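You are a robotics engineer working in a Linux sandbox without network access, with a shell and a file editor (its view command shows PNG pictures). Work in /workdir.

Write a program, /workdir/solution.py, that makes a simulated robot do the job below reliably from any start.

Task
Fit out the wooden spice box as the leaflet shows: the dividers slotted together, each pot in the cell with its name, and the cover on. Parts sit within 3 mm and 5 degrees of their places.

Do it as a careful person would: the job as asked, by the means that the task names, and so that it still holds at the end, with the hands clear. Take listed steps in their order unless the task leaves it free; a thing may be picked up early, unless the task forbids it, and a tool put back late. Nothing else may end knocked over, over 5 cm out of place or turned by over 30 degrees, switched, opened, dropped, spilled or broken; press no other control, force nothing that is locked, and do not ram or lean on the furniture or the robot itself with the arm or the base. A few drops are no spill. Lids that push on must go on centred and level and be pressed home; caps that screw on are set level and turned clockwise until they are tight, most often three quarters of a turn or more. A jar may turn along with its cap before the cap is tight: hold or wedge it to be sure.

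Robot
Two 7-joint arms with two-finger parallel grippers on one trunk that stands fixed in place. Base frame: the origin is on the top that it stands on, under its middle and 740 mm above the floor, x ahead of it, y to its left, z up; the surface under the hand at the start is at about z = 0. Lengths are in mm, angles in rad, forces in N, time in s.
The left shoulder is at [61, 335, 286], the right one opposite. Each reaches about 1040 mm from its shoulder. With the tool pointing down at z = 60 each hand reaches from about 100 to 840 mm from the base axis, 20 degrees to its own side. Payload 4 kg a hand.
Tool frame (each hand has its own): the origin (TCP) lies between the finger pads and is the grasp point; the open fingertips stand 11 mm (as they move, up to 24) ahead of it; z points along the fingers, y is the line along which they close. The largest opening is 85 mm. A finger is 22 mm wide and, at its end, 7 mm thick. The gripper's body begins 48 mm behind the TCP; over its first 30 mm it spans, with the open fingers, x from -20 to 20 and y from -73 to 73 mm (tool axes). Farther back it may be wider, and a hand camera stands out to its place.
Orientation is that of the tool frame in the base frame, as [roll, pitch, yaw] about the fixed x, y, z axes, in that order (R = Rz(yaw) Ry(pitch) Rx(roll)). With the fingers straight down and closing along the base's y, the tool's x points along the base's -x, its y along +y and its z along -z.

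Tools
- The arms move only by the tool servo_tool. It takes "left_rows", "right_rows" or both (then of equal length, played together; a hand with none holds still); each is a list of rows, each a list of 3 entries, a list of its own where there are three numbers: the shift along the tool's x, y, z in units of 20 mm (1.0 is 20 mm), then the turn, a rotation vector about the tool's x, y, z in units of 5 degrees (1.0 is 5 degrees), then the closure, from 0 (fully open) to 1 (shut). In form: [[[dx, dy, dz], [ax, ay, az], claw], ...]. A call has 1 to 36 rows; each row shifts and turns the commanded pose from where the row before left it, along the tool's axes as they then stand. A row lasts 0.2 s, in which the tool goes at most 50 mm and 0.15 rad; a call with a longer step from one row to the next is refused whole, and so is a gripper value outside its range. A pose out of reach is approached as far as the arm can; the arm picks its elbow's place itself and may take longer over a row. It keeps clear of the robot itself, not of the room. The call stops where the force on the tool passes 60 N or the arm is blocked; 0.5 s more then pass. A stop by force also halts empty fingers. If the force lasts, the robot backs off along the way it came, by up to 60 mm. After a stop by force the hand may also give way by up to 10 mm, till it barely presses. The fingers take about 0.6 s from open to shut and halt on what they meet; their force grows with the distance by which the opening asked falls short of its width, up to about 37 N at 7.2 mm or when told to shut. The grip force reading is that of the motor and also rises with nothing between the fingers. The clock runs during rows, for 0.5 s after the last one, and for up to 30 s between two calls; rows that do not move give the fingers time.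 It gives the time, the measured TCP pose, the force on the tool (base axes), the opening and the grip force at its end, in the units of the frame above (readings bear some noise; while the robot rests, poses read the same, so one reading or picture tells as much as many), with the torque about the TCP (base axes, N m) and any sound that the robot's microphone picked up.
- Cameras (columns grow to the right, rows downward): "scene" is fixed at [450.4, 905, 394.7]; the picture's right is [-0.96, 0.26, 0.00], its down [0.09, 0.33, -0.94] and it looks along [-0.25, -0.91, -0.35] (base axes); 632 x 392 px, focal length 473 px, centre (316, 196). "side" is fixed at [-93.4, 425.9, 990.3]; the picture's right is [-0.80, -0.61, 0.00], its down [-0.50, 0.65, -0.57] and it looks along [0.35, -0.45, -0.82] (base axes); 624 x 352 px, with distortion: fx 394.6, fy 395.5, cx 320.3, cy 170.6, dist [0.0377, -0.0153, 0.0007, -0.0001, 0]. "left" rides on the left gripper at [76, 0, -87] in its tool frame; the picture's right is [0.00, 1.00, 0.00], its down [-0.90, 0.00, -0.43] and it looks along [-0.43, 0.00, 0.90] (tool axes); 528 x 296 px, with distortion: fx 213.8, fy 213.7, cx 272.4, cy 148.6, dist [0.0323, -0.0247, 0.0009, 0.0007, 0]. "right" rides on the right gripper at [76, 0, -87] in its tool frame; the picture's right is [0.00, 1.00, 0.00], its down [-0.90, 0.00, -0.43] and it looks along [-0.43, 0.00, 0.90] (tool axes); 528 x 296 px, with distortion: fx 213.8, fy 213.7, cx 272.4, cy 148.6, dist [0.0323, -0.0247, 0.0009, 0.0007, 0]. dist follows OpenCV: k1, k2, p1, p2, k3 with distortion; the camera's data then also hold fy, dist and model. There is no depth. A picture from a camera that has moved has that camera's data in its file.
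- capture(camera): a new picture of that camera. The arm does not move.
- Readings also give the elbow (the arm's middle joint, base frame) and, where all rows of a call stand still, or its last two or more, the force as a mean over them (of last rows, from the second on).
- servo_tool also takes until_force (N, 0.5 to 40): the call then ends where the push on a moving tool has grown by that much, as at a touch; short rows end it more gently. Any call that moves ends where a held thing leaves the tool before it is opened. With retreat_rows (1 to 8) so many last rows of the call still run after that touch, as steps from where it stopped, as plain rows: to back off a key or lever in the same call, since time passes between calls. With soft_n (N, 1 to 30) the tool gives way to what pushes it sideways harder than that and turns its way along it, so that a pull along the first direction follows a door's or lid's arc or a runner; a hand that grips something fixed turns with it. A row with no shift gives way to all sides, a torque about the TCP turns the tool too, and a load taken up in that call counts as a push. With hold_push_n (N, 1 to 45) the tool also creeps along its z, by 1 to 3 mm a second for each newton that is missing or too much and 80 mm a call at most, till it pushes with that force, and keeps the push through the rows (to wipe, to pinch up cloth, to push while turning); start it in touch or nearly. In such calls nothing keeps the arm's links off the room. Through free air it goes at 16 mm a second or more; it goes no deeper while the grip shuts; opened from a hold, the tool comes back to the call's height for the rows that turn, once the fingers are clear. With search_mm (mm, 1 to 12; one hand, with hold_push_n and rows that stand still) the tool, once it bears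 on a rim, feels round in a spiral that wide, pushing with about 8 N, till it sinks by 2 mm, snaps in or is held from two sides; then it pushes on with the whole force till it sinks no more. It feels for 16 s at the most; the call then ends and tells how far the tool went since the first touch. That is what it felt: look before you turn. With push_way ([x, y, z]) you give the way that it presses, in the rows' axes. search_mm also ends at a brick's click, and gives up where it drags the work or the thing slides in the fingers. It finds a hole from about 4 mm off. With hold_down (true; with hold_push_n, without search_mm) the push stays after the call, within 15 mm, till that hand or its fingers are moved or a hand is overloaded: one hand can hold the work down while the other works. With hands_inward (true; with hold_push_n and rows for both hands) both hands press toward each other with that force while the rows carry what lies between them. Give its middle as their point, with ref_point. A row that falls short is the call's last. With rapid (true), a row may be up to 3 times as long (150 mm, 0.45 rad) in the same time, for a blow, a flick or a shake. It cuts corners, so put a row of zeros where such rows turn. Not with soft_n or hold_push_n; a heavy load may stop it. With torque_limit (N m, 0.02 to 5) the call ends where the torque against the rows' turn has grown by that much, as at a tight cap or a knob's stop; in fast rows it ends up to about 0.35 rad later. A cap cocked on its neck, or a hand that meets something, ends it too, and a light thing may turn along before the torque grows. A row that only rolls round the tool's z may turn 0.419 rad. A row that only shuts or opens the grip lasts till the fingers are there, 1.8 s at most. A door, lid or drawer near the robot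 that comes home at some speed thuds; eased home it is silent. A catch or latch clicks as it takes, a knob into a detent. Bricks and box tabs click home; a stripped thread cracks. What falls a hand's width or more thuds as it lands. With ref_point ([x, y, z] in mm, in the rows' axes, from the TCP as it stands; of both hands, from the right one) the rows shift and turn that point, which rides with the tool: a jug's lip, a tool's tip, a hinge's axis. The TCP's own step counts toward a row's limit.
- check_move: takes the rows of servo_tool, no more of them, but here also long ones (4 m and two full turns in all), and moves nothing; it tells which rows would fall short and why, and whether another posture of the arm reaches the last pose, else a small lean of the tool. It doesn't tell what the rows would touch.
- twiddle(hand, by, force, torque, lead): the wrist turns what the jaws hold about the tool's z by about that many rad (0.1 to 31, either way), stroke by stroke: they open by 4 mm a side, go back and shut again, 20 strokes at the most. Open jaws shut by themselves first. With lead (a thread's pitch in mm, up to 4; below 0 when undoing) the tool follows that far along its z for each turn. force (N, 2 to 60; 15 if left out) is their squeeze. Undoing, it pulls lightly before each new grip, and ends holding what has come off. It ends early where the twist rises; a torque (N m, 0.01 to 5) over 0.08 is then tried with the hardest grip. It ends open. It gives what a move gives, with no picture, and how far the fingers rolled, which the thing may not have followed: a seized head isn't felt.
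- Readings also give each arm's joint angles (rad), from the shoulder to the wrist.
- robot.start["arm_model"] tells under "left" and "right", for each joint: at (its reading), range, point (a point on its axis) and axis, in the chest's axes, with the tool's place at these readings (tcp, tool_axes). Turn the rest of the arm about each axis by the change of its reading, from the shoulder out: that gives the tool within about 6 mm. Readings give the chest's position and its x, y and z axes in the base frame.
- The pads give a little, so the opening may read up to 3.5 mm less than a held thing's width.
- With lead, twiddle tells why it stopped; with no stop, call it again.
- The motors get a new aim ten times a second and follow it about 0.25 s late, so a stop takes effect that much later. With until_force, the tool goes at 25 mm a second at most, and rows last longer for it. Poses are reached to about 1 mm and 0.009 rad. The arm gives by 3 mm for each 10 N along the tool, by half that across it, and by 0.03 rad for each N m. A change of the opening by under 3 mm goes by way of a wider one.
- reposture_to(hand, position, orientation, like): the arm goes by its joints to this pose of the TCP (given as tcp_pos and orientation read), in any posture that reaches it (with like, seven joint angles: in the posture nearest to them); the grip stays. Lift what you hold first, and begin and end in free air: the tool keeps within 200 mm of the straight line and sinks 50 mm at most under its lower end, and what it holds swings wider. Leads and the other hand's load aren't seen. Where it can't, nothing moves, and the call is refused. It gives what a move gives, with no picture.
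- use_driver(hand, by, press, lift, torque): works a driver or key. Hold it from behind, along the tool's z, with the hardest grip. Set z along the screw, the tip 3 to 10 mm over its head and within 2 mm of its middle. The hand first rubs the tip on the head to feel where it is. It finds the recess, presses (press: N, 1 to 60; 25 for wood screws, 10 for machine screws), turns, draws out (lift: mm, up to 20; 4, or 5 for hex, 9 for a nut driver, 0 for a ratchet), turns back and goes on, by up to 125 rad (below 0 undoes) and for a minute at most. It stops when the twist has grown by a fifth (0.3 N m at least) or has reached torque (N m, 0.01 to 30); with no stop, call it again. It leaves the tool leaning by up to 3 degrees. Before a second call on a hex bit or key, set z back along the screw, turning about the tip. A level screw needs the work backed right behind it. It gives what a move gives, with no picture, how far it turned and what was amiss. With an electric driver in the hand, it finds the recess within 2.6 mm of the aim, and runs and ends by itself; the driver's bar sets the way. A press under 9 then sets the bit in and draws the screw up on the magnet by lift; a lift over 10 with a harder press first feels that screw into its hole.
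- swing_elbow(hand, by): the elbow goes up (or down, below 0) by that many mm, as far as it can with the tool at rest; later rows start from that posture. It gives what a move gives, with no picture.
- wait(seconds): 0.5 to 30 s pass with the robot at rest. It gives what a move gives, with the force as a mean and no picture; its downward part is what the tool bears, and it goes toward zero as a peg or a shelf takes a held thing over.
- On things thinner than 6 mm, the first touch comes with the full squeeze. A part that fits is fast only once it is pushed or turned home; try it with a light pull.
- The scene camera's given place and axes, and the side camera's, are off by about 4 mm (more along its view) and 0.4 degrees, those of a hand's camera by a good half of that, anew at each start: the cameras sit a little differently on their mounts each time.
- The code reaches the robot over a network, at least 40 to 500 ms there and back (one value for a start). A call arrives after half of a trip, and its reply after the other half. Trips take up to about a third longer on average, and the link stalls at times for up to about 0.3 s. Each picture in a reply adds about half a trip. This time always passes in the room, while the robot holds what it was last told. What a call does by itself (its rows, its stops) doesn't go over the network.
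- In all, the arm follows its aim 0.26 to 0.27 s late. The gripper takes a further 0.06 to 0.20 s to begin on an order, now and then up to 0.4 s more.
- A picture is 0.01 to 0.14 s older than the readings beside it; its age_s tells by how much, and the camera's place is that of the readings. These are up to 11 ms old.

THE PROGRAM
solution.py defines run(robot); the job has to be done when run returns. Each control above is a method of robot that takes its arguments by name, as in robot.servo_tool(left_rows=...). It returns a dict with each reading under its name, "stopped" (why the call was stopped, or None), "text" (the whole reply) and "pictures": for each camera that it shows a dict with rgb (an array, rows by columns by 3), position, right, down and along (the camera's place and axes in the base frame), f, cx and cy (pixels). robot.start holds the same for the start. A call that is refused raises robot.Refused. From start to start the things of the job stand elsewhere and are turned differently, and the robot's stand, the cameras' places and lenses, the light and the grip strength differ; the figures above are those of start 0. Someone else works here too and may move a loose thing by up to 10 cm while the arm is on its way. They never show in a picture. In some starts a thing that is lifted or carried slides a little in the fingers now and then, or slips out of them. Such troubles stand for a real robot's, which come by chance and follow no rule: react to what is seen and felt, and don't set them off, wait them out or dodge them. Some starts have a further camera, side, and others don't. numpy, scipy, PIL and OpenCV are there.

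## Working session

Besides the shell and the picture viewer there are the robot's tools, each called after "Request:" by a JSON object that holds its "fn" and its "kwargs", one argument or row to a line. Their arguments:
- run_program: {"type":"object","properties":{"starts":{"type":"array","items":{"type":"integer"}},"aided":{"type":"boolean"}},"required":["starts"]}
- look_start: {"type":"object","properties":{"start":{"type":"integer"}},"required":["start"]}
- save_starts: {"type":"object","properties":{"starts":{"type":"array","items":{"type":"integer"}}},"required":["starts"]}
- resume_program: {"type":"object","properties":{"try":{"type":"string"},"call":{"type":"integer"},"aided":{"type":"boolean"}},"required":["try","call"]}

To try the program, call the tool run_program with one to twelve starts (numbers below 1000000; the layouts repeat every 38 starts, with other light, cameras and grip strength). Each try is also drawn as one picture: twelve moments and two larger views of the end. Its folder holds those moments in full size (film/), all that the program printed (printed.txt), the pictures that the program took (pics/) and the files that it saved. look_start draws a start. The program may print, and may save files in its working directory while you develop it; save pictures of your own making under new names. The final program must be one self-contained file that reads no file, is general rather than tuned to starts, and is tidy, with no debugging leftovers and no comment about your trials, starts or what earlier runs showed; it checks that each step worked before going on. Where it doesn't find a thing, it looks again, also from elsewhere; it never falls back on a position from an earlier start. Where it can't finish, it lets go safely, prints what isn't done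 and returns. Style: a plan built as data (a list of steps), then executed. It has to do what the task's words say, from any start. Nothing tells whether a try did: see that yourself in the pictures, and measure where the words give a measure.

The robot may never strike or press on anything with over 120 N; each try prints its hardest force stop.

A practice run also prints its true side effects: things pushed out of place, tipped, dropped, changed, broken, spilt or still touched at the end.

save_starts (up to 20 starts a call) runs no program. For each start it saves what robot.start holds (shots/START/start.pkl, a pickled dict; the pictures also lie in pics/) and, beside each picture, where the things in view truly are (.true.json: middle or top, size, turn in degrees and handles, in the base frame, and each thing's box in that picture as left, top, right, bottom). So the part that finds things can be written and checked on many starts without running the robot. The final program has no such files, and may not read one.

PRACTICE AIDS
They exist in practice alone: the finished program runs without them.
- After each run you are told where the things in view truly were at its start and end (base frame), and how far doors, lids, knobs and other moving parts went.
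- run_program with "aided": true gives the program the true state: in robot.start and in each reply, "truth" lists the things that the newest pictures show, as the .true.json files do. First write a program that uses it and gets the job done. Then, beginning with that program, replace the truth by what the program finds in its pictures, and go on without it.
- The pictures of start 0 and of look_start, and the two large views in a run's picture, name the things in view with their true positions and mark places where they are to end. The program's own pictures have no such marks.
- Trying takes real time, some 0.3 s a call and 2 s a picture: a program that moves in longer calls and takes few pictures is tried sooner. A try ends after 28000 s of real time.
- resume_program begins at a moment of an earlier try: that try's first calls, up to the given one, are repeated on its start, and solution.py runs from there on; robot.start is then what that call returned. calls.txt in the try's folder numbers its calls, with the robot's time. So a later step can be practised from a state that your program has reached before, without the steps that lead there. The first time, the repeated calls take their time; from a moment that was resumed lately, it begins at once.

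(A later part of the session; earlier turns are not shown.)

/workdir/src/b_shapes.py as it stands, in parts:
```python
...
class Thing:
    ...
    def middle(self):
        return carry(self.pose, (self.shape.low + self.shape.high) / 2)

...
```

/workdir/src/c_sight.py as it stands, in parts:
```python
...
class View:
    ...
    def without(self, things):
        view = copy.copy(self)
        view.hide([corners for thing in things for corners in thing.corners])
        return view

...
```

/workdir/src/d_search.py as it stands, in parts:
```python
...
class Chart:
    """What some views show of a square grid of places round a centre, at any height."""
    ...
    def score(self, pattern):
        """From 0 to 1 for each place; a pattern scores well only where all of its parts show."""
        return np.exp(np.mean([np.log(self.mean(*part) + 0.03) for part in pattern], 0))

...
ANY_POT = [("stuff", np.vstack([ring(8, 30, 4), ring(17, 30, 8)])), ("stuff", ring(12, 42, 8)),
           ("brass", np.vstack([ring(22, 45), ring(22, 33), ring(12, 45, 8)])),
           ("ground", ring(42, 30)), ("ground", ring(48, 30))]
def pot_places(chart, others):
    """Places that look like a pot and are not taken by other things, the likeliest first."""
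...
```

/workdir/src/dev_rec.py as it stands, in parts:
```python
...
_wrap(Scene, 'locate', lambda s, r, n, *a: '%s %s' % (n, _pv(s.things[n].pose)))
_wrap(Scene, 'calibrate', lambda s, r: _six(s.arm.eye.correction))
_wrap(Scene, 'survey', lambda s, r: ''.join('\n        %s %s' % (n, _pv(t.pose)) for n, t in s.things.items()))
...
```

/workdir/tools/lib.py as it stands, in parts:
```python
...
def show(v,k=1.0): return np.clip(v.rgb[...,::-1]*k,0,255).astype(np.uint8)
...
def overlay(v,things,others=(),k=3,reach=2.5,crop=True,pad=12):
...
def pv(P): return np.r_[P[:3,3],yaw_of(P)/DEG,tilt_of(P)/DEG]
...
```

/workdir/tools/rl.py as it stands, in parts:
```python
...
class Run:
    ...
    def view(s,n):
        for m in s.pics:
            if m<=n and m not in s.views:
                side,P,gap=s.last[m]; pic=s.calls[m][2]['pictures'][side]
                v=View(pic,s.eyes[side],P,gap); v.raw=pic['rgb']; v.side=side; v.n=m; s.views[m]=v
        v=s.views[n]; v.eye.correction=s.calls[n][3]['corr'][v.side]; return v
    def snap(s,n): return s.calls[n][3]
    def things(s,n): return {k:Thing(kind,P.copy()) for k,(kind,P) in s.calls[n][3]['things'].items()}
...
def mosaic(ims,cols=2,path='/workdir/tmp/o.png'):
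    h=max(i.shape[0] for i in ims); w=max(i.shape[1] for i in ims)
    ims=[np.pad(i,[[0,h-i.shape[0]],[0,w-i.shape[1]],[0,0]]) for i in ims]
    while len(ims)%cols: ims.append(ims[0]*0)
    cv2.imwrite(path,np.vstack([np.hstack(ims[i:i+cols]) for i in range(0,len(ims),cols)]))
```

Request:
{"fn": "run_program", "kwargs": {
  "starts": [2,4],
  "aided": true
}}

```text
start 2: the program ran to its end; ended at 965 s after 449 calls; force stops 0; side effects: none; picture: runs/012_start2/film.png
truly, at the start (base frame, mm): wooden spice box middle [335.0, -130.0, 19.0], turned -90.0 degrees; long divider middle [421.0, 348.0, 25.0], turned -89.0 degrees; short divider middle [373.0, 347.0, 25.0], turned -89.0 degrees; short divider middle [469.0, 349.0, 25.0], turned -89.0 degrees; turmeric pot middle [490.0, -409.0, 36.0], turned -96.0 degrees; chilli pot middle [373.0, -552.0, 24.0], turned 74.0 degrees; cardamom pot middle [478.0, -328.0, 36.0], turned -145.0 degrees; salt pot middle [281.0, -334.0, 24.0], turned -12.0 degrees; mustard pot middle [509.0, -549.0, 24.0], turned 2.0 degrees; cumin pot middle [372.0, -344.0, 36.0], turned 31.0 degrees; glazed cover middle [263.0, 116.0, 37.0], turned -162.0 degrees; spice box leaflet middle [638.0, -19.0, 133.0], turned -89.0 degrees; jar board middle [415.0, -400.0, 6.0], turned -90.0 degrees; divider board middle [423.0, 228.0, 11.0], turned -89.0 degrees
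truly, at the end (base frame, mm): wooden spice box middle [335.0, -130.0, 19.0], turned -90.0 degrees; long divider middle [335.0, -130.0, 21.0], turned -90.0 degrees; short divider middle [335.0, -163.0, 21.0], turned 180.0 degrees; short divider middle [336.0, -98.0, 21.0], turned -180.0 degrees; turmeric pot middle [367.0, -66.0, 32.0], turned -90.0 degrees; chilli pot middle [367.0, -130.0, 32.0], turned -89.0 degrees; cardamom pot middle [367.0, -195.0, 32.0], turned -90.0 degrees; salt pot middle [304.0, -66.0, 32.0], turned -91.0 degrees; mustard pot middle [303.0, -129.0, 32.0], turned -89.0 degrees; cumin pot middle [302.0, -193.0, 32.0], turned -90.0 degrees; glazed cover middle [334.0, -129.0, 61.0], turned 90.0 degrees; jar board middle [415.0, -400.0, 6.0], turned -90.0 degrees
The long divider is in its place.
The left divider is in its place.
The right divider is in its place.
The turmeric is in its place.
chilli: the chilli is not where it was
chilli: the chilli is not where it was
The chilli is in its place.
The cardamom is in its place.
The salt is in its place.
The mustard is in its place.
The cumin is in its place.
cover: the box is not where it was
the box is not in sight
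the box is not in sight
cover: not all things were found
the box is not in sight
the box is not in sight
cover: not all things were found
the box is not in sight
the box is not in sight
cover: not all things were found
the box is not in sight
the box is not in sight
cover: not all things were found
the box is not in sight
the box is not in sight
cover: not all things were found
the box is not in sight
the box is not in sight
cover: not all things were found
the box is not in sight
the box is not in sight
cover: not all things were found
Not done: cover
clock 965 calls 449 cpu 214

start 4: the program ran to its end; ended at 1048 s after 512 calls; force stops 0; side effects: none; picture: runs/012_start4/film.png
truly, at the start (base frame, mm): wooden spice box middle [442.0, -300.0, 19.0], turned 141.0 degrees; long divider middle [187.0, 117.0, 25.0], turned -45.0 degrees; short divider middle [153.0, 83.0, 25.0], turned -45.0 degrees; short divider middle [221.0, 151.0, 25.0], turned -45.0 degrees; turmeric pot middle [794.0, -560.0, 24.0], turned -6.0 degrees; chilli pot middle [600.0, -489.0, 25.0], turned 129.0 degrees; cardamom pot middle [627.0, -246.0, 25.0], turned -135.0 degrees; salt pot middle [877.0, -493.0, 24.0], turned -50.0 degrees; mustard pot middle [537.0, -480.0, 24.0], turned -3.0 degrees; cumin pot middle [573.0, -186.0, 24.0], turned 15.0 degrees; glazed cover middle [302.0, -130.0, 40.0], turned 42.0 degrees; divider board middle [272.0, 32.0, 11.0], turned -45.0 degrees; spice box leaflet middle [627.0, -19.0, 133.0], turned -44.0 degrees; jar board middle [718.0, -407.0, 6.0], turned -44.0 degrees
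truly, at the end (base frame, mm): wooden spice box middle [442.0, -300.0, 19.0], turned 141.0 degrees; long divider middle [442.0, -300.0, 21.0], turned -39.0 degrees; short divider middle [467.0, -320.0, 21.0], turned -129.0 degrees; short divider middle [417.0, -280.0, 21.0], turned -129.0 degrees; turmeric pot middle [472.0, -366.0, 32.0], turned 141.0 degrees; chilli pot middle [421.0, -325.0, 32.0], turned 141.0 degrees; cardamom pot middle [372.0, -284.0, 32.0], turned 141.0 degrees; salt pot middle [512.0, -316.0, 32.0], turned 141.0 degrees; mustard pot middle [461.0, -275.0, 32.0], turned 143.0 degrees; cumin pot middle [412.0, -235.0, 32.0], turned 141.0 degrees; glazed cover middle [442.0, -301.0, 61.0], turned 141.0 degrees
The long divider is in its place.
The left divider is in its place.
The right divider is in its place.
The turmeric is in its place.
The chilli is in its place.
The cardamom is in its place.
The salt is in its place.
The mustard is in its place.
cumin: the box has moved
The cumin is in its place.
cover: the box is not where it was
the box is not in sight
the box is not in sight
cover: not all things were found
the box is not in sight
the box is not in sight
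cover: not all things were found
the box is not in sight
the box is not in sight
cover: not all things were found
the box is not in sight
the box is not in sight
cover: not all things were found
the box is not in sight
the box is not in sight
cover: not all things were found
the box is not in sight
the box is not in sight
cover: not all things were found
the box is not in sight
the box is not in sight
cover: not all things were found
Not done: cover
clock 1048 calls 512 cpu 212
```

View /workdir/runs/012_start4/film.png

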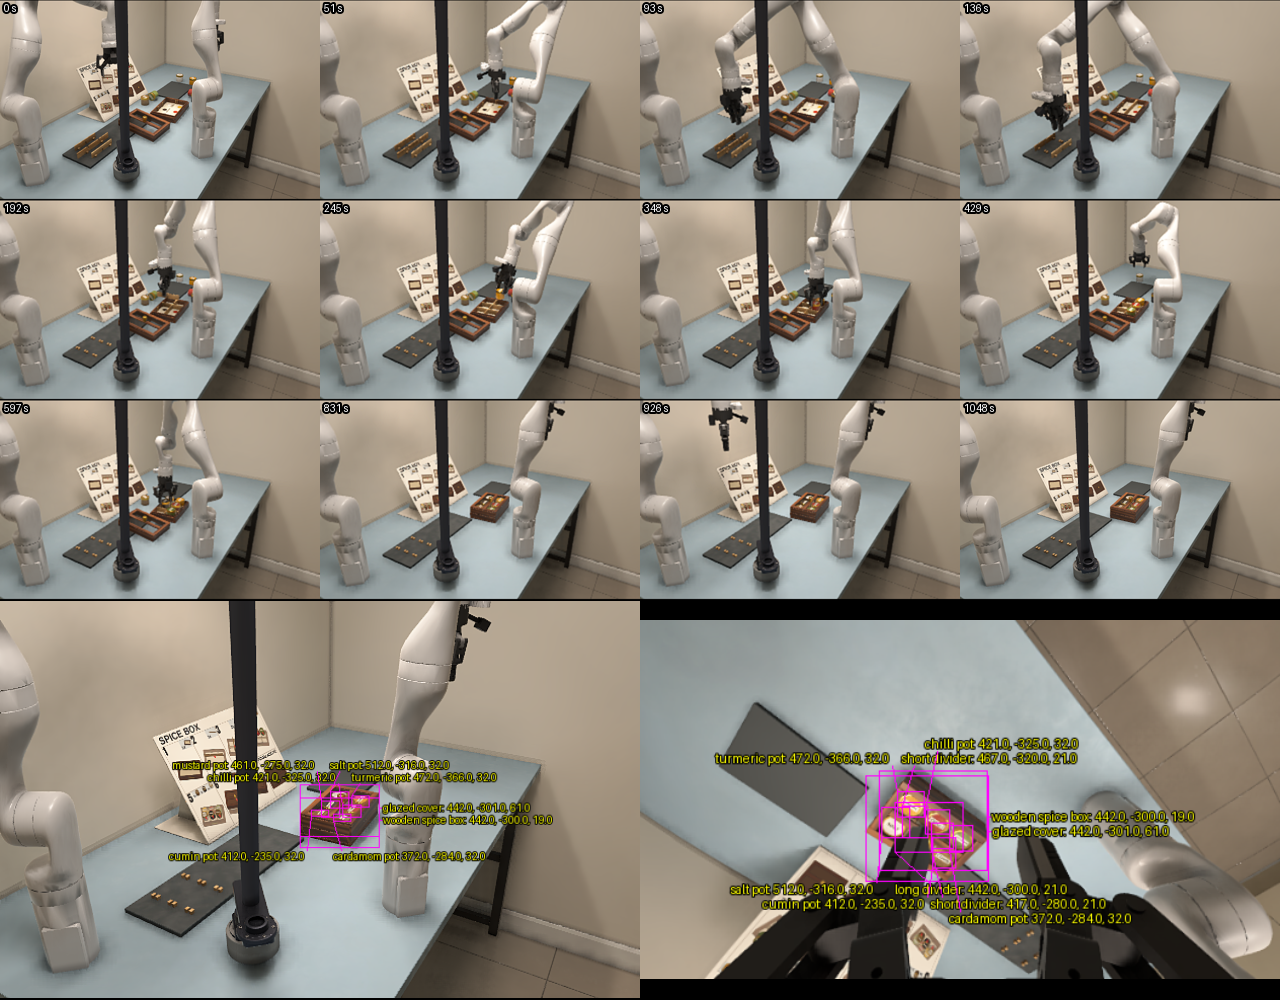

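```bash
cd /workdir; cat > tools/tr.sh <<'E'
#!/bin/bash
# tr.sh RUN FROM TO : compact trace between call numbers
awk -v a=$2 -v b=${3:-99999} '/^#/{n=substr($1,2)+0} n>=a&&n<=b' /workdir/runs/$1/trace.txt | sed -E 's/J \[[^]]*\]//; s/ \([0-9.]+s\)$//; s/ +/ /g; s/\[ /[/g' | cut -c1-${W:-150}
E
chmod +x tools/tr.sh; for r in 012_start2 012_start4; do echo == $r; tools/tr.sh $r 0 | grep -E "plan |sits|lower |line_up h|calibrate \[|! |STOP.*left t" | awk '!/plan/ || $0!=p {print} {p=$0}' | head -120; done | grep -v "plan" 
```

```text
== 012_start2
 calibrate [1.9 -0.9 -1.4 -0.2 0.1 0. ]
 calibrate [1.9 -0.9 -1.4 -0.2 0.1 0. ]
 calibrate [1.9 -0.9 -1.4 -0.2 0.1 0. ]
 calibrate [1.9 -0.9 -1.4 -0.2 0.1 0. ]
 calibrate [1.9 -0.9 -1.4 -0.2 0.1 0. ]
 calibrate [1.9 -0.9 -1.4 -0.2 0.1 0. ]
 calibrate [-0.4 1.2 4.8 -0.3 0.2 0. ]
 line_up height 33.3 err [0.3 -0.4 33.3 0.2 -0.2 -0.1]
 lower True
#67 159s PIC left sits>look_again>look_at
 sits long divider True [0. -0. -1.3 -0. 0.2 0. ]
 calibrate [-0.4 1.2 4.8 -0.3 0.2 0. ]
 line_up height 32.9 err [0.2 -0.2 32.9 0.2 0. 0.1]
 lower True
#91 203s PIC left sits>look_again>look_at
 sits left divider True [-0. -0. -0.7 -0. -0.6 0. ]
 calibrate [-0.4 1.2 4.8 -0.3 0.2 0. ]
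 line_up height 32.7 err [-0.2 -0.5 32.7 0.2 0.2 -0.2]
 lower True
#117 250s PIC left sits>look_again>look_at
 sits right divider True [0. -0. -0.9 0. 0.3 -0. ]
 calibrate [1.9 -0.9 -1.4 -0.2 0.1 0. ]
 line_up height 8.4 err [0.4 0.3 8.4 0.4 0.2 0.2]
 lower True
#139 289s PIC right carry_out>put>sits
 sits turmeric True [0.2 0.2 -0. -0. 0. -0.2]
 calibrate [1.9 -0.9 -1.4 -0.2 0.1 0. ]
 ! locate Lost the chilli is not where it was
 calibrate [1.9 -0.9 -1.4 -0.2 0.1 0. ]
 calibrate [1.9 -0.9 -1.4 -0.2 0.1 0. ]
 calibrate [1.9 -0.9 -1.4 -0.2 0.1 0. ]
 calibrate [1.9 -0.9 -1.4 -0.2 0.1 0. ]
 calibrate [1.9 -0.9 -1.4 -0.2 0.1 0. ]
 calibrate [1.9 -0.9 -1.4 -0.2 0.1 0. ]
 ! locate Lost the chilli is not where it was
 calibrate [1.9 -0.9 -1.4 -0.2 0.1 0. ]
 calibrate [1.9 -0.9 -1.4 -0.2 0.1 0. ]
 calibrate [1.9 -0.9 -1.4 -0.2 0.1 0. ]
 calibrate [1.9 -0.9 -1.4 -0.2 0.1 0. ]
 calibrate [1.9 -0.9 -1.4 -0.2 0.1 0. ]
 calibrate [1.9 -0.9 -1.4 -0.2 0.1 0. ]
 line_up height 8.7 err [-0. 0.5 8.7 0.2 0.3 0.4]
 lower True
#211 443s PIC right carry_out>put>sits
 sits chilli True [0.4 0.1 0. -0. -0. 0.4]
 calibrate [1.9 -0.9 -1.4 -0.2 0.1 0. ]
 line_up height 8.2 err [-0.1 0.4 8.2 0. 0.4 0.3]
 lower True
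#232 481s PIC right carry_out>put>sits
 sits cardamom True [0.5 -0.1 0. 0. -0. 0.2]
 calibrate [1.9 -0.9 -1.4 -0.2 0.1 0. ]
 line_up height 7.3 err [-0.4 -0.1 7.3 0.2 0. -0.5]
 lower True
#253 517s PIC right carry_out>put>sits
 sits salt True [0.5 1.8 0. 0. -0. -0.5]
 calibrate [1.9 -0.9 -1.4 -0.2 0.1 0. ]
 line_up height 8.0 err [0.2 -0. 8. 0.3 0. 0.1]
 lower True
#277 566s PIC right carry_out>put>sits
 sits mustard True [-0.4 -0.2 0. 0. 0. 0.3]
 calibrate [1.9 -0.9 -1.4 -0.2 0.1 0. ]
 line_up height 8.9 err [-0.1 -0.4 8.9 0.1 0.1 -0. ]
 lower True
#296 603s PIC right carry_out>put>sits
 sits cumin True [-0.7 -0.8 -0. 0. 0. -0.2]
 calibrate [1.9 -0.9 -1.4 -0.2 0.1 0. ]
 line_up height 10.6 err [-0.4 2.4 10.6 -0.2 -0. 0.9]
 lower True
#321 651s PIC right carry_out>put>sits
 ! locate Lost the box is not where it was
 ! sits Lost the box is not where it was
 ! survey Trouble not all things were found
 ! survey Trouble not all things were found
 ! survey Trouble not all things were found
 ! survey Trouble not all things were found
 ! survey Trouble not all things were found
 ! survey Trouble not all things were found
 ! survey Trouble not all things were found
== 012_start4
 calibrate [-0.8 1.2 -0.7 -0.3 -0.1 -0.4]
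 calibrate [-0.8 1.2 -0.7 -0.3 -0.1 -0.4]
 calibrate [-0.8 1.2 -0.7 -0.3 -0.1 -0.4]
 calibrate [-0.8 1.2 -0.7 -0.3 -0.1 -0.4]
 calibrate [-0.8 1.2 -0.7 -0.3 -0.1 -0.4]
 calibrate [-0.8 1.2 -0.7 -0.3 -0.1 -0.4]
 calibrate [-0.8 1.2 -0.7 -0.3 -0.1 -0.4]
 line_up height 32.6 err [0.1 0. 32.6 0.1 -0.2 -0.1]
 lower True
#58 130s PIC right sits>look_again>look_at
 sits long divider True [0. -0. -0.3 0. 0.3 -0. ]
 calibrate [-0.8 1.2 -0.7 -0.3 -0.1 -0.4]
 line_up height 32.2 err [-0.1 -0.1 32.2 0.1 0. -0. ]
 lower True
#82 173s PIC right sits>look_again>look_at
 sits left divider True [0. 0. -0.2 0. -0.4 0. ]
 calibrate [-0.8 1.2 -0.7 -0.3 -0.1 -0.4]
 line_up height 32.6 err [-0.3 0.1 32.6 0.2 0. -0.3]
 lower True
#108 218s PIC right sits>look_again>look_at
 sits right divider True [-0. 0. -0. -0. 0.7 -0. ]
 calibrate [-0.8 1.2 -0.7 -0.3 -0.1 -0.4]
 line_up height 7.6 err [-0.6 -0.1 7.6 -0.3 -0.1 0.3]
 lower True
#129 256s PIC right carry_out>put>sits
 sits turmeric True [-0.3 0.8 -0. 0. -0. 0.3]
 calibrate [-0.8 1.2 -0.7 -0.3 -0.1 -0.4]
 calibrate [-0.8 1.2 -0.7 -0.3 -0.1 -0.4]
 calibrate [-0.8 1.2 -0.7 -0.3 -0.1 -0.4]
 line_up height 8.4 err [0.4 0.1 8.4 -0.5 0.3 0.3]
 lower True
#180 354s PIC right carry_out>put>sits
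 sits chilli True [0.9 0.5 -0. -0. 0. 0.3]
 calibrate [-0.8 1.2 -0.7 -0.3 -0.1 -0.4]
 calibrate [-0.8 1.2 -0.7 -0.3 -0.1 -0.4]
 line_up height 8.5 err [-0.5 0.2 8.5 0.7 0.7 -0. ]
 lower True
#217 422s PIC right carry_out>put>sits
 sits cardamom True [0.9 -0.6 -0. -0. 0. 0. ]
 calibrate [-0.8 1.2 -0.7 -0.3 -0.1 -0.4]
 calibrate [-0.8 1.2 -0.7 -0.3 -0.1 -0.4]
 line_up height 8.4 err [-0. -0.4 8.4 0.2 0.3 -0. ]
 lower True
#256 497s PIC right carry_out>put>sits
 sits salt True [-0.5 0.5 -0. 0. -0. 0. ]
 calibrate [-0.8 1.2 -0.7 -0.3 -0.1 -0.4]
 line_up height 7.8 err [0.7 -0.3 7.8 -0.2 -0.1 0.1]
 lower False
 line_up height 7.7 err [-0.3 0.1 7.7 -0.2 -0.1 0.1]
 lower False
 line_up height 7.6 err [0.1 0.4 7.6 -0.3 -0.1 0.1]
 lower True
#293 561s PIC right carry_out>put>sits
#295 567s PIC right sits>look_again>look_at
 sits mustard False [-1.7 1.7 -0. 0. -0. 0.1]
 calibrate [-0.8 1.2 -0.7 -0.3 -0.1 -0.4]
 line_up height 8.3 err [-0. 0.4 8.3 -1. 1. 0. ]
 lower True
#318 606s PIC right carry_out>put>sits
 sits mustard True [1.5 1.1 -0. 0. 0. 1.6]
 calibrate [-0.8 1.2 -0.7 -0.3 -0.1 -0.4]
 ! line_up Trouble the box has moved
 calibrate [-0.8 1.2 -0.7 -0.3 -0.1 -0.4]
 line_up height 8.1 err [0.1 0.2 8.1 0.1 -0. -0.1]
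 lower True
#361 694s PIC right carry_out>put>sits
 sits cumin True [0.3 0.2 -0. 0. 0. 1.3]
 calibrate [-0.8 1.2 -0.7 -0.3 -0.1 -0.4]
 line_up height 11.9 err [0.1 -0.3 11.9 -0.1 -0.1 -0.1]
 lower True
#384 735s PIC right carry_out>put>sits
 ! locate Lost the box is not where it was
 ! sits Lost the box is not where it was
 ! survey Trouble not all things were found
 ! survey Trouble not all things were found
 ! survey Trouble not all things were found
 ! survey Trouble not all things were found
 ! survey Trouble not all things were found
 ! survey Trouble not all things were found
 ! survey Trouble not all things were found
```

```bash
cd /workdir && sed -i "s/^_wrap(Scene, 'calibrate', lambda s, r: _six(s.arm.eye.correction))/_cal = Scene.calibrate\ndef calibrate(s):\n    was = s.arm.eye.calibrated; _cal(s)\n    if not was: _t('    calibrated', s.arm.side, _six(s.arm.eye.correction))\nScene.calibrate = calibrate/" src/dev_rec.py; tools/tr.sh 012_start2 139 143; echo; tools/tr.sh 012_start2 297 321; echo; tools/tr.sh 012_start4 266 295; echo; tools/tr.sh 012_start4 326 334
```

```text
#139 289s PIC right carry_out>put>sits
 refine box 0.84 [335.2 -129.7 0. -89.8 0. ]
 refine box 0.84 [335.2 -129.7 0. -89.8 0. ]
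 refine box 0.84 [335.2 -129.7 0. -89.8 0. ]
 locate box [335.2 -129.7 0. -89.8 0. ]
 refine turmeric 0.65 [367.2 -65.8 8.5 -90. 0. ]
 sits turmeric True [0.2 0.2 -0. -0. 0. -0.2]
 plan chilli right tool [372.5 -551.3 54.2] lean 0
 calibrate [1.9 -0.9 -1.4 -0.2 0.1 0. ]
#140 296s pick_up>go>go r[13] [374.5 -550.7 154.6] F [0. 0.3 -0.7] gap 57.7 
#141 296s PIC right carry_out>put>pick_up
 refine chilli 0.45 [375. -553.7 12. 73.5 0. ]
 ! locate Lost the chilli is not where it was
#142 300s survey>go>go r[9] [350.6 -524.9 430.4] F [0.4 -0.5 -0.1] gap 57.7 
#143 300s PIC right run>carry_out>survey

#297 612s pick_up>go>go r[22] [263.9 111.9 168.3] F [-0.3 0.4 -0.6] gap 44.3 
#298 612s PIC right carry_out>put>pick_up
 refine cover 0.86 [264.6 116.9 7.9 17.8 3.4]
 refine cover 0.86 [264.6 116.9 7.9 17.8 3.4]
 refine cover 0.86 [264.6 116.9 7.9 17.8 3.5]
 locate cover [264.6 116.9 7.9 17.8 3.5]
 plan cover right tool [260.8 117.1 71. ] lean 3
#299 615s put>pick_up>slide r[5] [257.9 117.1 98.7] F [-0.9 0.4 0.4] gap 44.3 
#300 615s PIC right carry_out>put>pick_up
 refine cover 0.70 [264.9 116.5 7.8 17.8 3.5]
#301 618s carry_out>put>pick_up r[9] [261.5 115.9 71.4] F [0.2 0. -0.4] gap 44.3 
#302 618s PIC right carry_out>put>pick_up
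 refine cover 0.67 [264.9 116.6 8.1 17.8 3.5]
#303 620s put>pick_up>set_opening r[1] [261.3 116. 71.7] F [-1.7 -0.3 1. ] gap 22.0 
#304 622s put>pick_up>step r[5] [262.2 115.9 101.3] F [0. 0.6 -3.1] gap 22.0 
#305 627s set_in>go>go r[21] [334.2 -128.8 163.7] F [-1. 0.3 -2.1] gap 22.0 
#306 627s PIC right carry_out>put>set_in
 check_hold grip [0.4 0.2 64.2 -0.5 0.2 -90. ]
 refine box 0.63 [335.3 -129.5 0. -89.8 0. ]
 refine box 0.61 [335.2 -129.5 0. -89.8 0. ]
 refine box 0.61 [335.2 -129.5 0. -89.8 0. ]
 locate box [335.2 -129.5 0. -89.8 0. ]
#307 631s put>set_in>slide r[4] [335.8 -130. 130.2] F [-0.6 -0.3 -2.3] gap 22.0 
#308 634s carry_out>put>set_in r[11] [335.4 -129.9 105.6] F [-0.1 0. -2.7] gap 22.0 
#309 634s PIC right put>set_in>line_up
 check_hold grip [0.1 0.2 64.1 -0.4 0. -90. ]
 refine box 0.49 [332. -129.4 0. -91.5 0. ]
#310 636s set_in>line_up>step r[2] [332.4 -129.9 105.9] F [0. 0.1 -1.6] gap 22.0 
#311 636s PIC right put>set_in>line_up
 check_hold grip [0.1 0.1 64.1 -0.5 -0.1 -90. ]
 refine box 0.52 [332.2 -129.3 0. -90.7 0. ]
#312 639s set_in>line_up>step r[2] [333.4 -129.7 105.7] F [1.1 0. -2.4] gap 22.0 
#313 639s PIC right put>set_in>line_up
 check_hold grip [0.1 0. 64.1 -0.6 -0.1 -90. ]
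 refine box 0.47 [332.1 -129.3 0. -90.4 0. ]
#314 641s set_in>line_up>step r[2] [333.3 -129.7 105.8] F [0.3 -0.4 -2.7] gap 22.0 
#315 641s PIC right put>set_in>line_up
 check_hold grip [0.1 -0. 64.1 -0.6 -0.2 -90. ]
 refine box 0.40 [330.3 -129.3 0. -91.4 0. ]
 line_up height 10.6 err [-0.4 2.4 10.6 -0.2 -0. 0.9]
#316 643s set_in>lower>step r[3] [333.3 -129.8 105.8] F [-0.6 0.2 -2.6] gap 22.0 
#317 645s set_in>lower>step r[7] [333.5 -129.5 99.7] F [0.8 -0.8 -2.8] gap 22.0 
#318 648s set_in>lower>step r[8] [334.1 -129.5 95.9] F [2.3 -0.1 -2.8] gap 22.0 STOP stopped in row 8 (right hand): the force on the tool changed by a
 lower True
#319 649s set_in>let_go>set_opening r[1] [332.8 -129.7 96. ] F [-0.2 -0.7 -0.7] gap 44.9 
#320 651s put>set_in>let_go r[5] [332.9 -131. 159.4] F [-0.1 -0.5 -0.4] gap 44.9 
#321 651s PIC right carry_out>put>sits
 refine box 0.21 [334.8 -133.7 0. -93.6 0. ]
 refine box 0.18 [333.7 -122.4 0. -84.3 0. ]
 ! locate Lost the box is not where it was
 ! sits Lost the box is not where it was

#266 518s put>pick_up>step r[5] [535.6 -479.5 84.2] F [0.4 -0.6 -0.1] gap 49.4 
#267 524s set_in>go>go r[26] [463.1 -274.5 155.5] F [-1.1 -0.2 -1.8] gap 49.4 
#268 524s PIC right carry_out>put>set_in
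 check_hold grip [1.4 0.1 54.1 -0.1 0.1 135.2]
 refine box 0.88 [441.6 -299.9 0. 141.1 0. ]
 refine box 0.87 [441.6 -299.9 0. 141.1 0. ]
 refine box 0.87 [441.6 -299.9 0. 141.1 0. ]
 locate box [441.6 -299.9 0. 141.1 0. ]
#269 528s put>set_in>slide r[4] [462.2 -277.6 118.3] F [0.3 0.6 -0.7] gap 49.4 
#270 531s carry_out>put>set_in r[11] [461.2 -276.2 71.8] F [0. 0.1 -0.7] gap 49.4 
#271 531s PIC right put>set_in>line_up
 check_hold grip [2.6 0.1 53.1 0.8 0.5 135.2]
 refine box 0.67 [441.7 -299.9 0. 141.2 0. ]
#272 534s set_in>line_up>step r[2] [463.1 -277.7 70.6] F [-0.3 0.2 -0.5] gap 49.4 
#273 534s PIC right put>set_in>line_up
 check_hold grip [3.9 0.1 52.3 1.7 0.9 135.2]
 refine box 0.69 [441.6 -300. 0. 141.1 0. ]
#274 536s set_in>line_up>step r[2] [464. -279.1 68.1] F [-0.1 0.1 -1.4] gap 49.4 
#275 536s PIC right put>set_in>line_up
 check_hold grip [3.7 0.1 52.3 1.6 0.9 135.2]
 refine box 0.66 [441.7 -299.7 0. 141.1 0. ]
#276 539s set_in>line_up>step r[2] [462.3 -277.5 68.9] F [-0.5 0.8 -1.3] gap 49.4 
#277 539s PIC right put>set_in>line_up
 check_hold grip [3.8 0.1 52.4 1.8 1. 135.2]
 refine box 0.67 [441.9 -299.8 0. 141.1 0. ]
 line_up height 7.8 err [0.7 -0.3 7.8 -0.2 -0.1 0.1]
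#278 542s set_in>lower>step r[3] [462.3 -277.5 68.8] F [-0.3 0.3 -0.7] gap 49.4 
#279 543s set_in>lower>step r[3] [462.6 -277.6 63.7] F [0. 0.3 -1.8] gap 49.4 
#280 544s set_in>lower>step r[8] [462.8 -278. 63. ] F [0.2 0.4 0.4] gap 49.4 STOP stopped in row 5 (right hand): the force on the tool changed by as m
 lower False
#281 546s put>set_in>step r[5] [463. -278.4 68.8] F [-0.1 0.2 -1.1] gap 49.4 
#282 546s PIC right put>set_in>line_up
 check_hold grip [3.8 0.1 52.4 1.8 1. 135.2]
 refine box 0.68 [441.8 -299.8 0. 141.1 0. ]
 line_up height 7.7 err [-0.3 0.1 7.7 -0.2 -0.1 0.1]
#283 549s set_in>lower>step r[3] [462.8 -278.4 68.6] F [0.3 0. -1.9] gap 49.4 
#284 550s set_in>lower>step r[3] [462.5 -277.9 64. ] F [1. -0.4 -1.4] gap 49.4 
#285 551s set_in>lower>step r[8] [462.6 -277.9 63. ] F [0.7 0. 0.2] gap 49.4 STOP stopped in row 3 (right hand): the force on the tool changed by as m
 lower False
#286 553s put>set_in>step r[5] [461.8 -277.9 69.1] F [0.3 -0.3 -1.6] gap 49.4 
#287 553s PIC right put>set_in>line_up
 check_hold grip [3.8 0.1 52.4 1.8 1. 135.2]
 refine box 0.66 [441.9 -299.9 0. 141.1 0. ]
 line_up height 7.6 err [0.1 0.4 7.6 -0.3 -0.1 0.1]
#288 555s set_in>lower>step r[3] [461.7 -277.9 68.9] F [0. -0.5 -1.1] gap 49.4 
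#289 556s set_in>lower>step r[3] [462.6 -278.2 65.1] F [0.4 0.2 0.4] gap 49.4 
#290 558s set_in>lower>step r[8] [462.8 -278.5 63.2] F [1.1 -0.8 0.9] gap 49.4 STOP stopped in row 5 (right hand): the force on the tool changed by as
 lower True
#291 559s set_in>let_go>set_opening r[1] [462.8 -278.4 63.1] F [-0.5 0. -0.3] gap 58.3 
#292 561s put>set_in>let_go r[5] [461.8 -277.1 125.5] F [0.1 -0.5 -0.4] gap 58.3 
#293 561s PIC right carry_out>put>sits
 refine box 0.70 [441.4 -299.9 0. 141.1 0. ]
 refine box 0.70 [441.4 -299.9 0. 141.1 0. ]
 refine box 0.71 [441.4 -299.9 0. 141.1 0. ]
 locate box [441.4 -299.9 0. 141.1 0. ]
 refine mustard 0.81 [462. -277.3 8.5 141.2 0. ]
#294 567s look_at>go>go r[10] [477. -266.6 116.3] F [-0.4 -1.3 -0.2] gap 58.3 
#295 567s PIC right sits>look_again>look_at
 refine box 0.91 [441.7 -299.9 0. 141.1 0. ]
 refine box 0.91 [441.7 -299.9 0. 141.1 0. ]
 refine box 0.91 [441.7 -299.9 0. 141.1 0. ]
 locate box [441.7 -299.9 0. 141.1 0. ]
 refine mustard 0.80 [462.1 -277.4 8.5 141.2 0. ]
 sits mustard False [-1.7 1.7 -0. 0. -0. 0.1]
 plan mustard right tool [462.1 -277.4 62.7] lean 0
 calibrate [-0.8 1.2 -0.7 -0.3 -0.1 -0.4]

#326 622s put>pick_up>step r[5] [572.2 -185.1 86.1] F [-0.4 -0.6 -0.6] gap 49.0 
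#327 628s set_in>go>go r[24] [412.6 -235.2 155.5] F [0.6 -0.7 -1.2] gap 49.0 
#328 628s PIC right carry_out>put>set_in
 check_hold grip [1. -0. 55.6 -0. -0.1 135. ]
 refine box 0.87 [441.7 -299.8 0. 141.1 0. ]
 refine box 0.87 [441.7 -299.8 0. 141.1 0. ]
 refine box 0.87 [441.7 -299.8 0. 141.1 0. ]
 locate box [441.7 -299.8 0. 141.1 0. ]
#329 631s put>set_in>slide r[4] [411.2 -236. 120.4] F [0. 0.8 -0.7] gap 49.0 
#330 634s carry_out>put>set_in r[11] [412.1 -236. 72.1] F [0.5 0. -1. ] gap 49.0 
#331 634s PIC right put>set_in>line_up
 check_hold grip [2. -0.1 54.7 0.5 0.1 135. ]
 refine box 0.43 [442.9 -303.4 0. 141.2 0. ]
#332 637s set_in>line_up>step r[2] [414.2 -239.9 71.5] F [-0.5 0.7 -1.8] gap 49.0 
#333 637s PIC right put>set_in>line_up
 check_hold grip [3.3 -0.2 53.7 1.4 0.5 135. ]
 refine box 0.37 [442.5 -302.5 0. 141.2 0. ]
 ! line_up Trouble the box has moved
#334 640s carry_out>recover>step r[1] [414.2 -239.9 71.7] F [-0.1 -0.6 -1.4] gap 49.0 
```

```bash
cd /workdir/tools; W=120 ./tr.sh 012_start2 160 200 | grep -A3 "PIC.*pick_up"; python3 -W ignore - <<'E'
from rl import *
R=Run('012_start2'); ims=[]
ns=[n for n in R.pics if 139<n<205 and R.snap(n)['who'][-1]=='pick_up']
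for n in ns[:4]:
    v=R.view(n); T=R.things(n); t=T['chilli']; o=[x for k,x in T.items() if k!='chilli']
    ims.append(show(v)); ims.append(overlay(v,[t],o,k=3,pad=20))
    C=Chart([v.without([T['leaflet']])],t.middle[:2],170,3); print(n,pv(t.pose),pot_places(C,o),C.score(ANY_POT).max())
mosaic(ims,2)
E
```

```text
#165 351s PIC right carry_out>put>pick_up
 refine chilli 0.39 [372.5 -554.3 12. 73.5 0. ]
 ! locate Lost the chilli is not where it was
#166 355s survey>go>go r[9] [349.8 -522.6 429.9] F [0. 0.7 0.1] gap 57.7 
--
#189 406s PIC right carry_out>put>pick_up
 refine chilli 0.80 [372.6 -551.2 -0. 73.5 0. ]
 locate chilli [372.6 -551.2 -0. 73.5 0. ]
 plan chilli right tool [372.6 -551.2 54.2] lean 0
--
#191 409s PIC right carry_out>put>pick_up
 refine chilli 0.90 [372.8 -551.2 0. 73.5 0. ]
#192 412s carry_out>put>pick_up r[9] [373.4 -552.2 53.8] F [-0.2 0. 0.1] gap 57.7 
#193 412s PIC right carry_out>put>pick_up
 refine chilli 0.74 [372.8 -551.5 0. 73.5 0. ]
#194 414s put>pick_up>set_opening r[1] [373.1 -552.1 54.5] F [0.6 -0.4 -0.7] gap 50.0 
#195 416s put>pick_up>step r[5] [374.1 -551.9 84. ] F [0.1 0. -1.3] gap 50.0 
141 [ 372.53 -551.25   -0.     73.5     0.  ] [[ 370.53 -550.25]] 0.80396104
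165 [ 372.32 -551.51    0.     73.52    0.  ] [[ 373.32 -553.51]] 0.7939991
189 [ 372.46 -551.32    0.     73.5     0.  ] [[ 376.46 -550.32]] 0.792535
191 [ 372.61 -551.23   -0.     73.5     0.  ] [[ 373.61 -550.23]] 0.77058405
```

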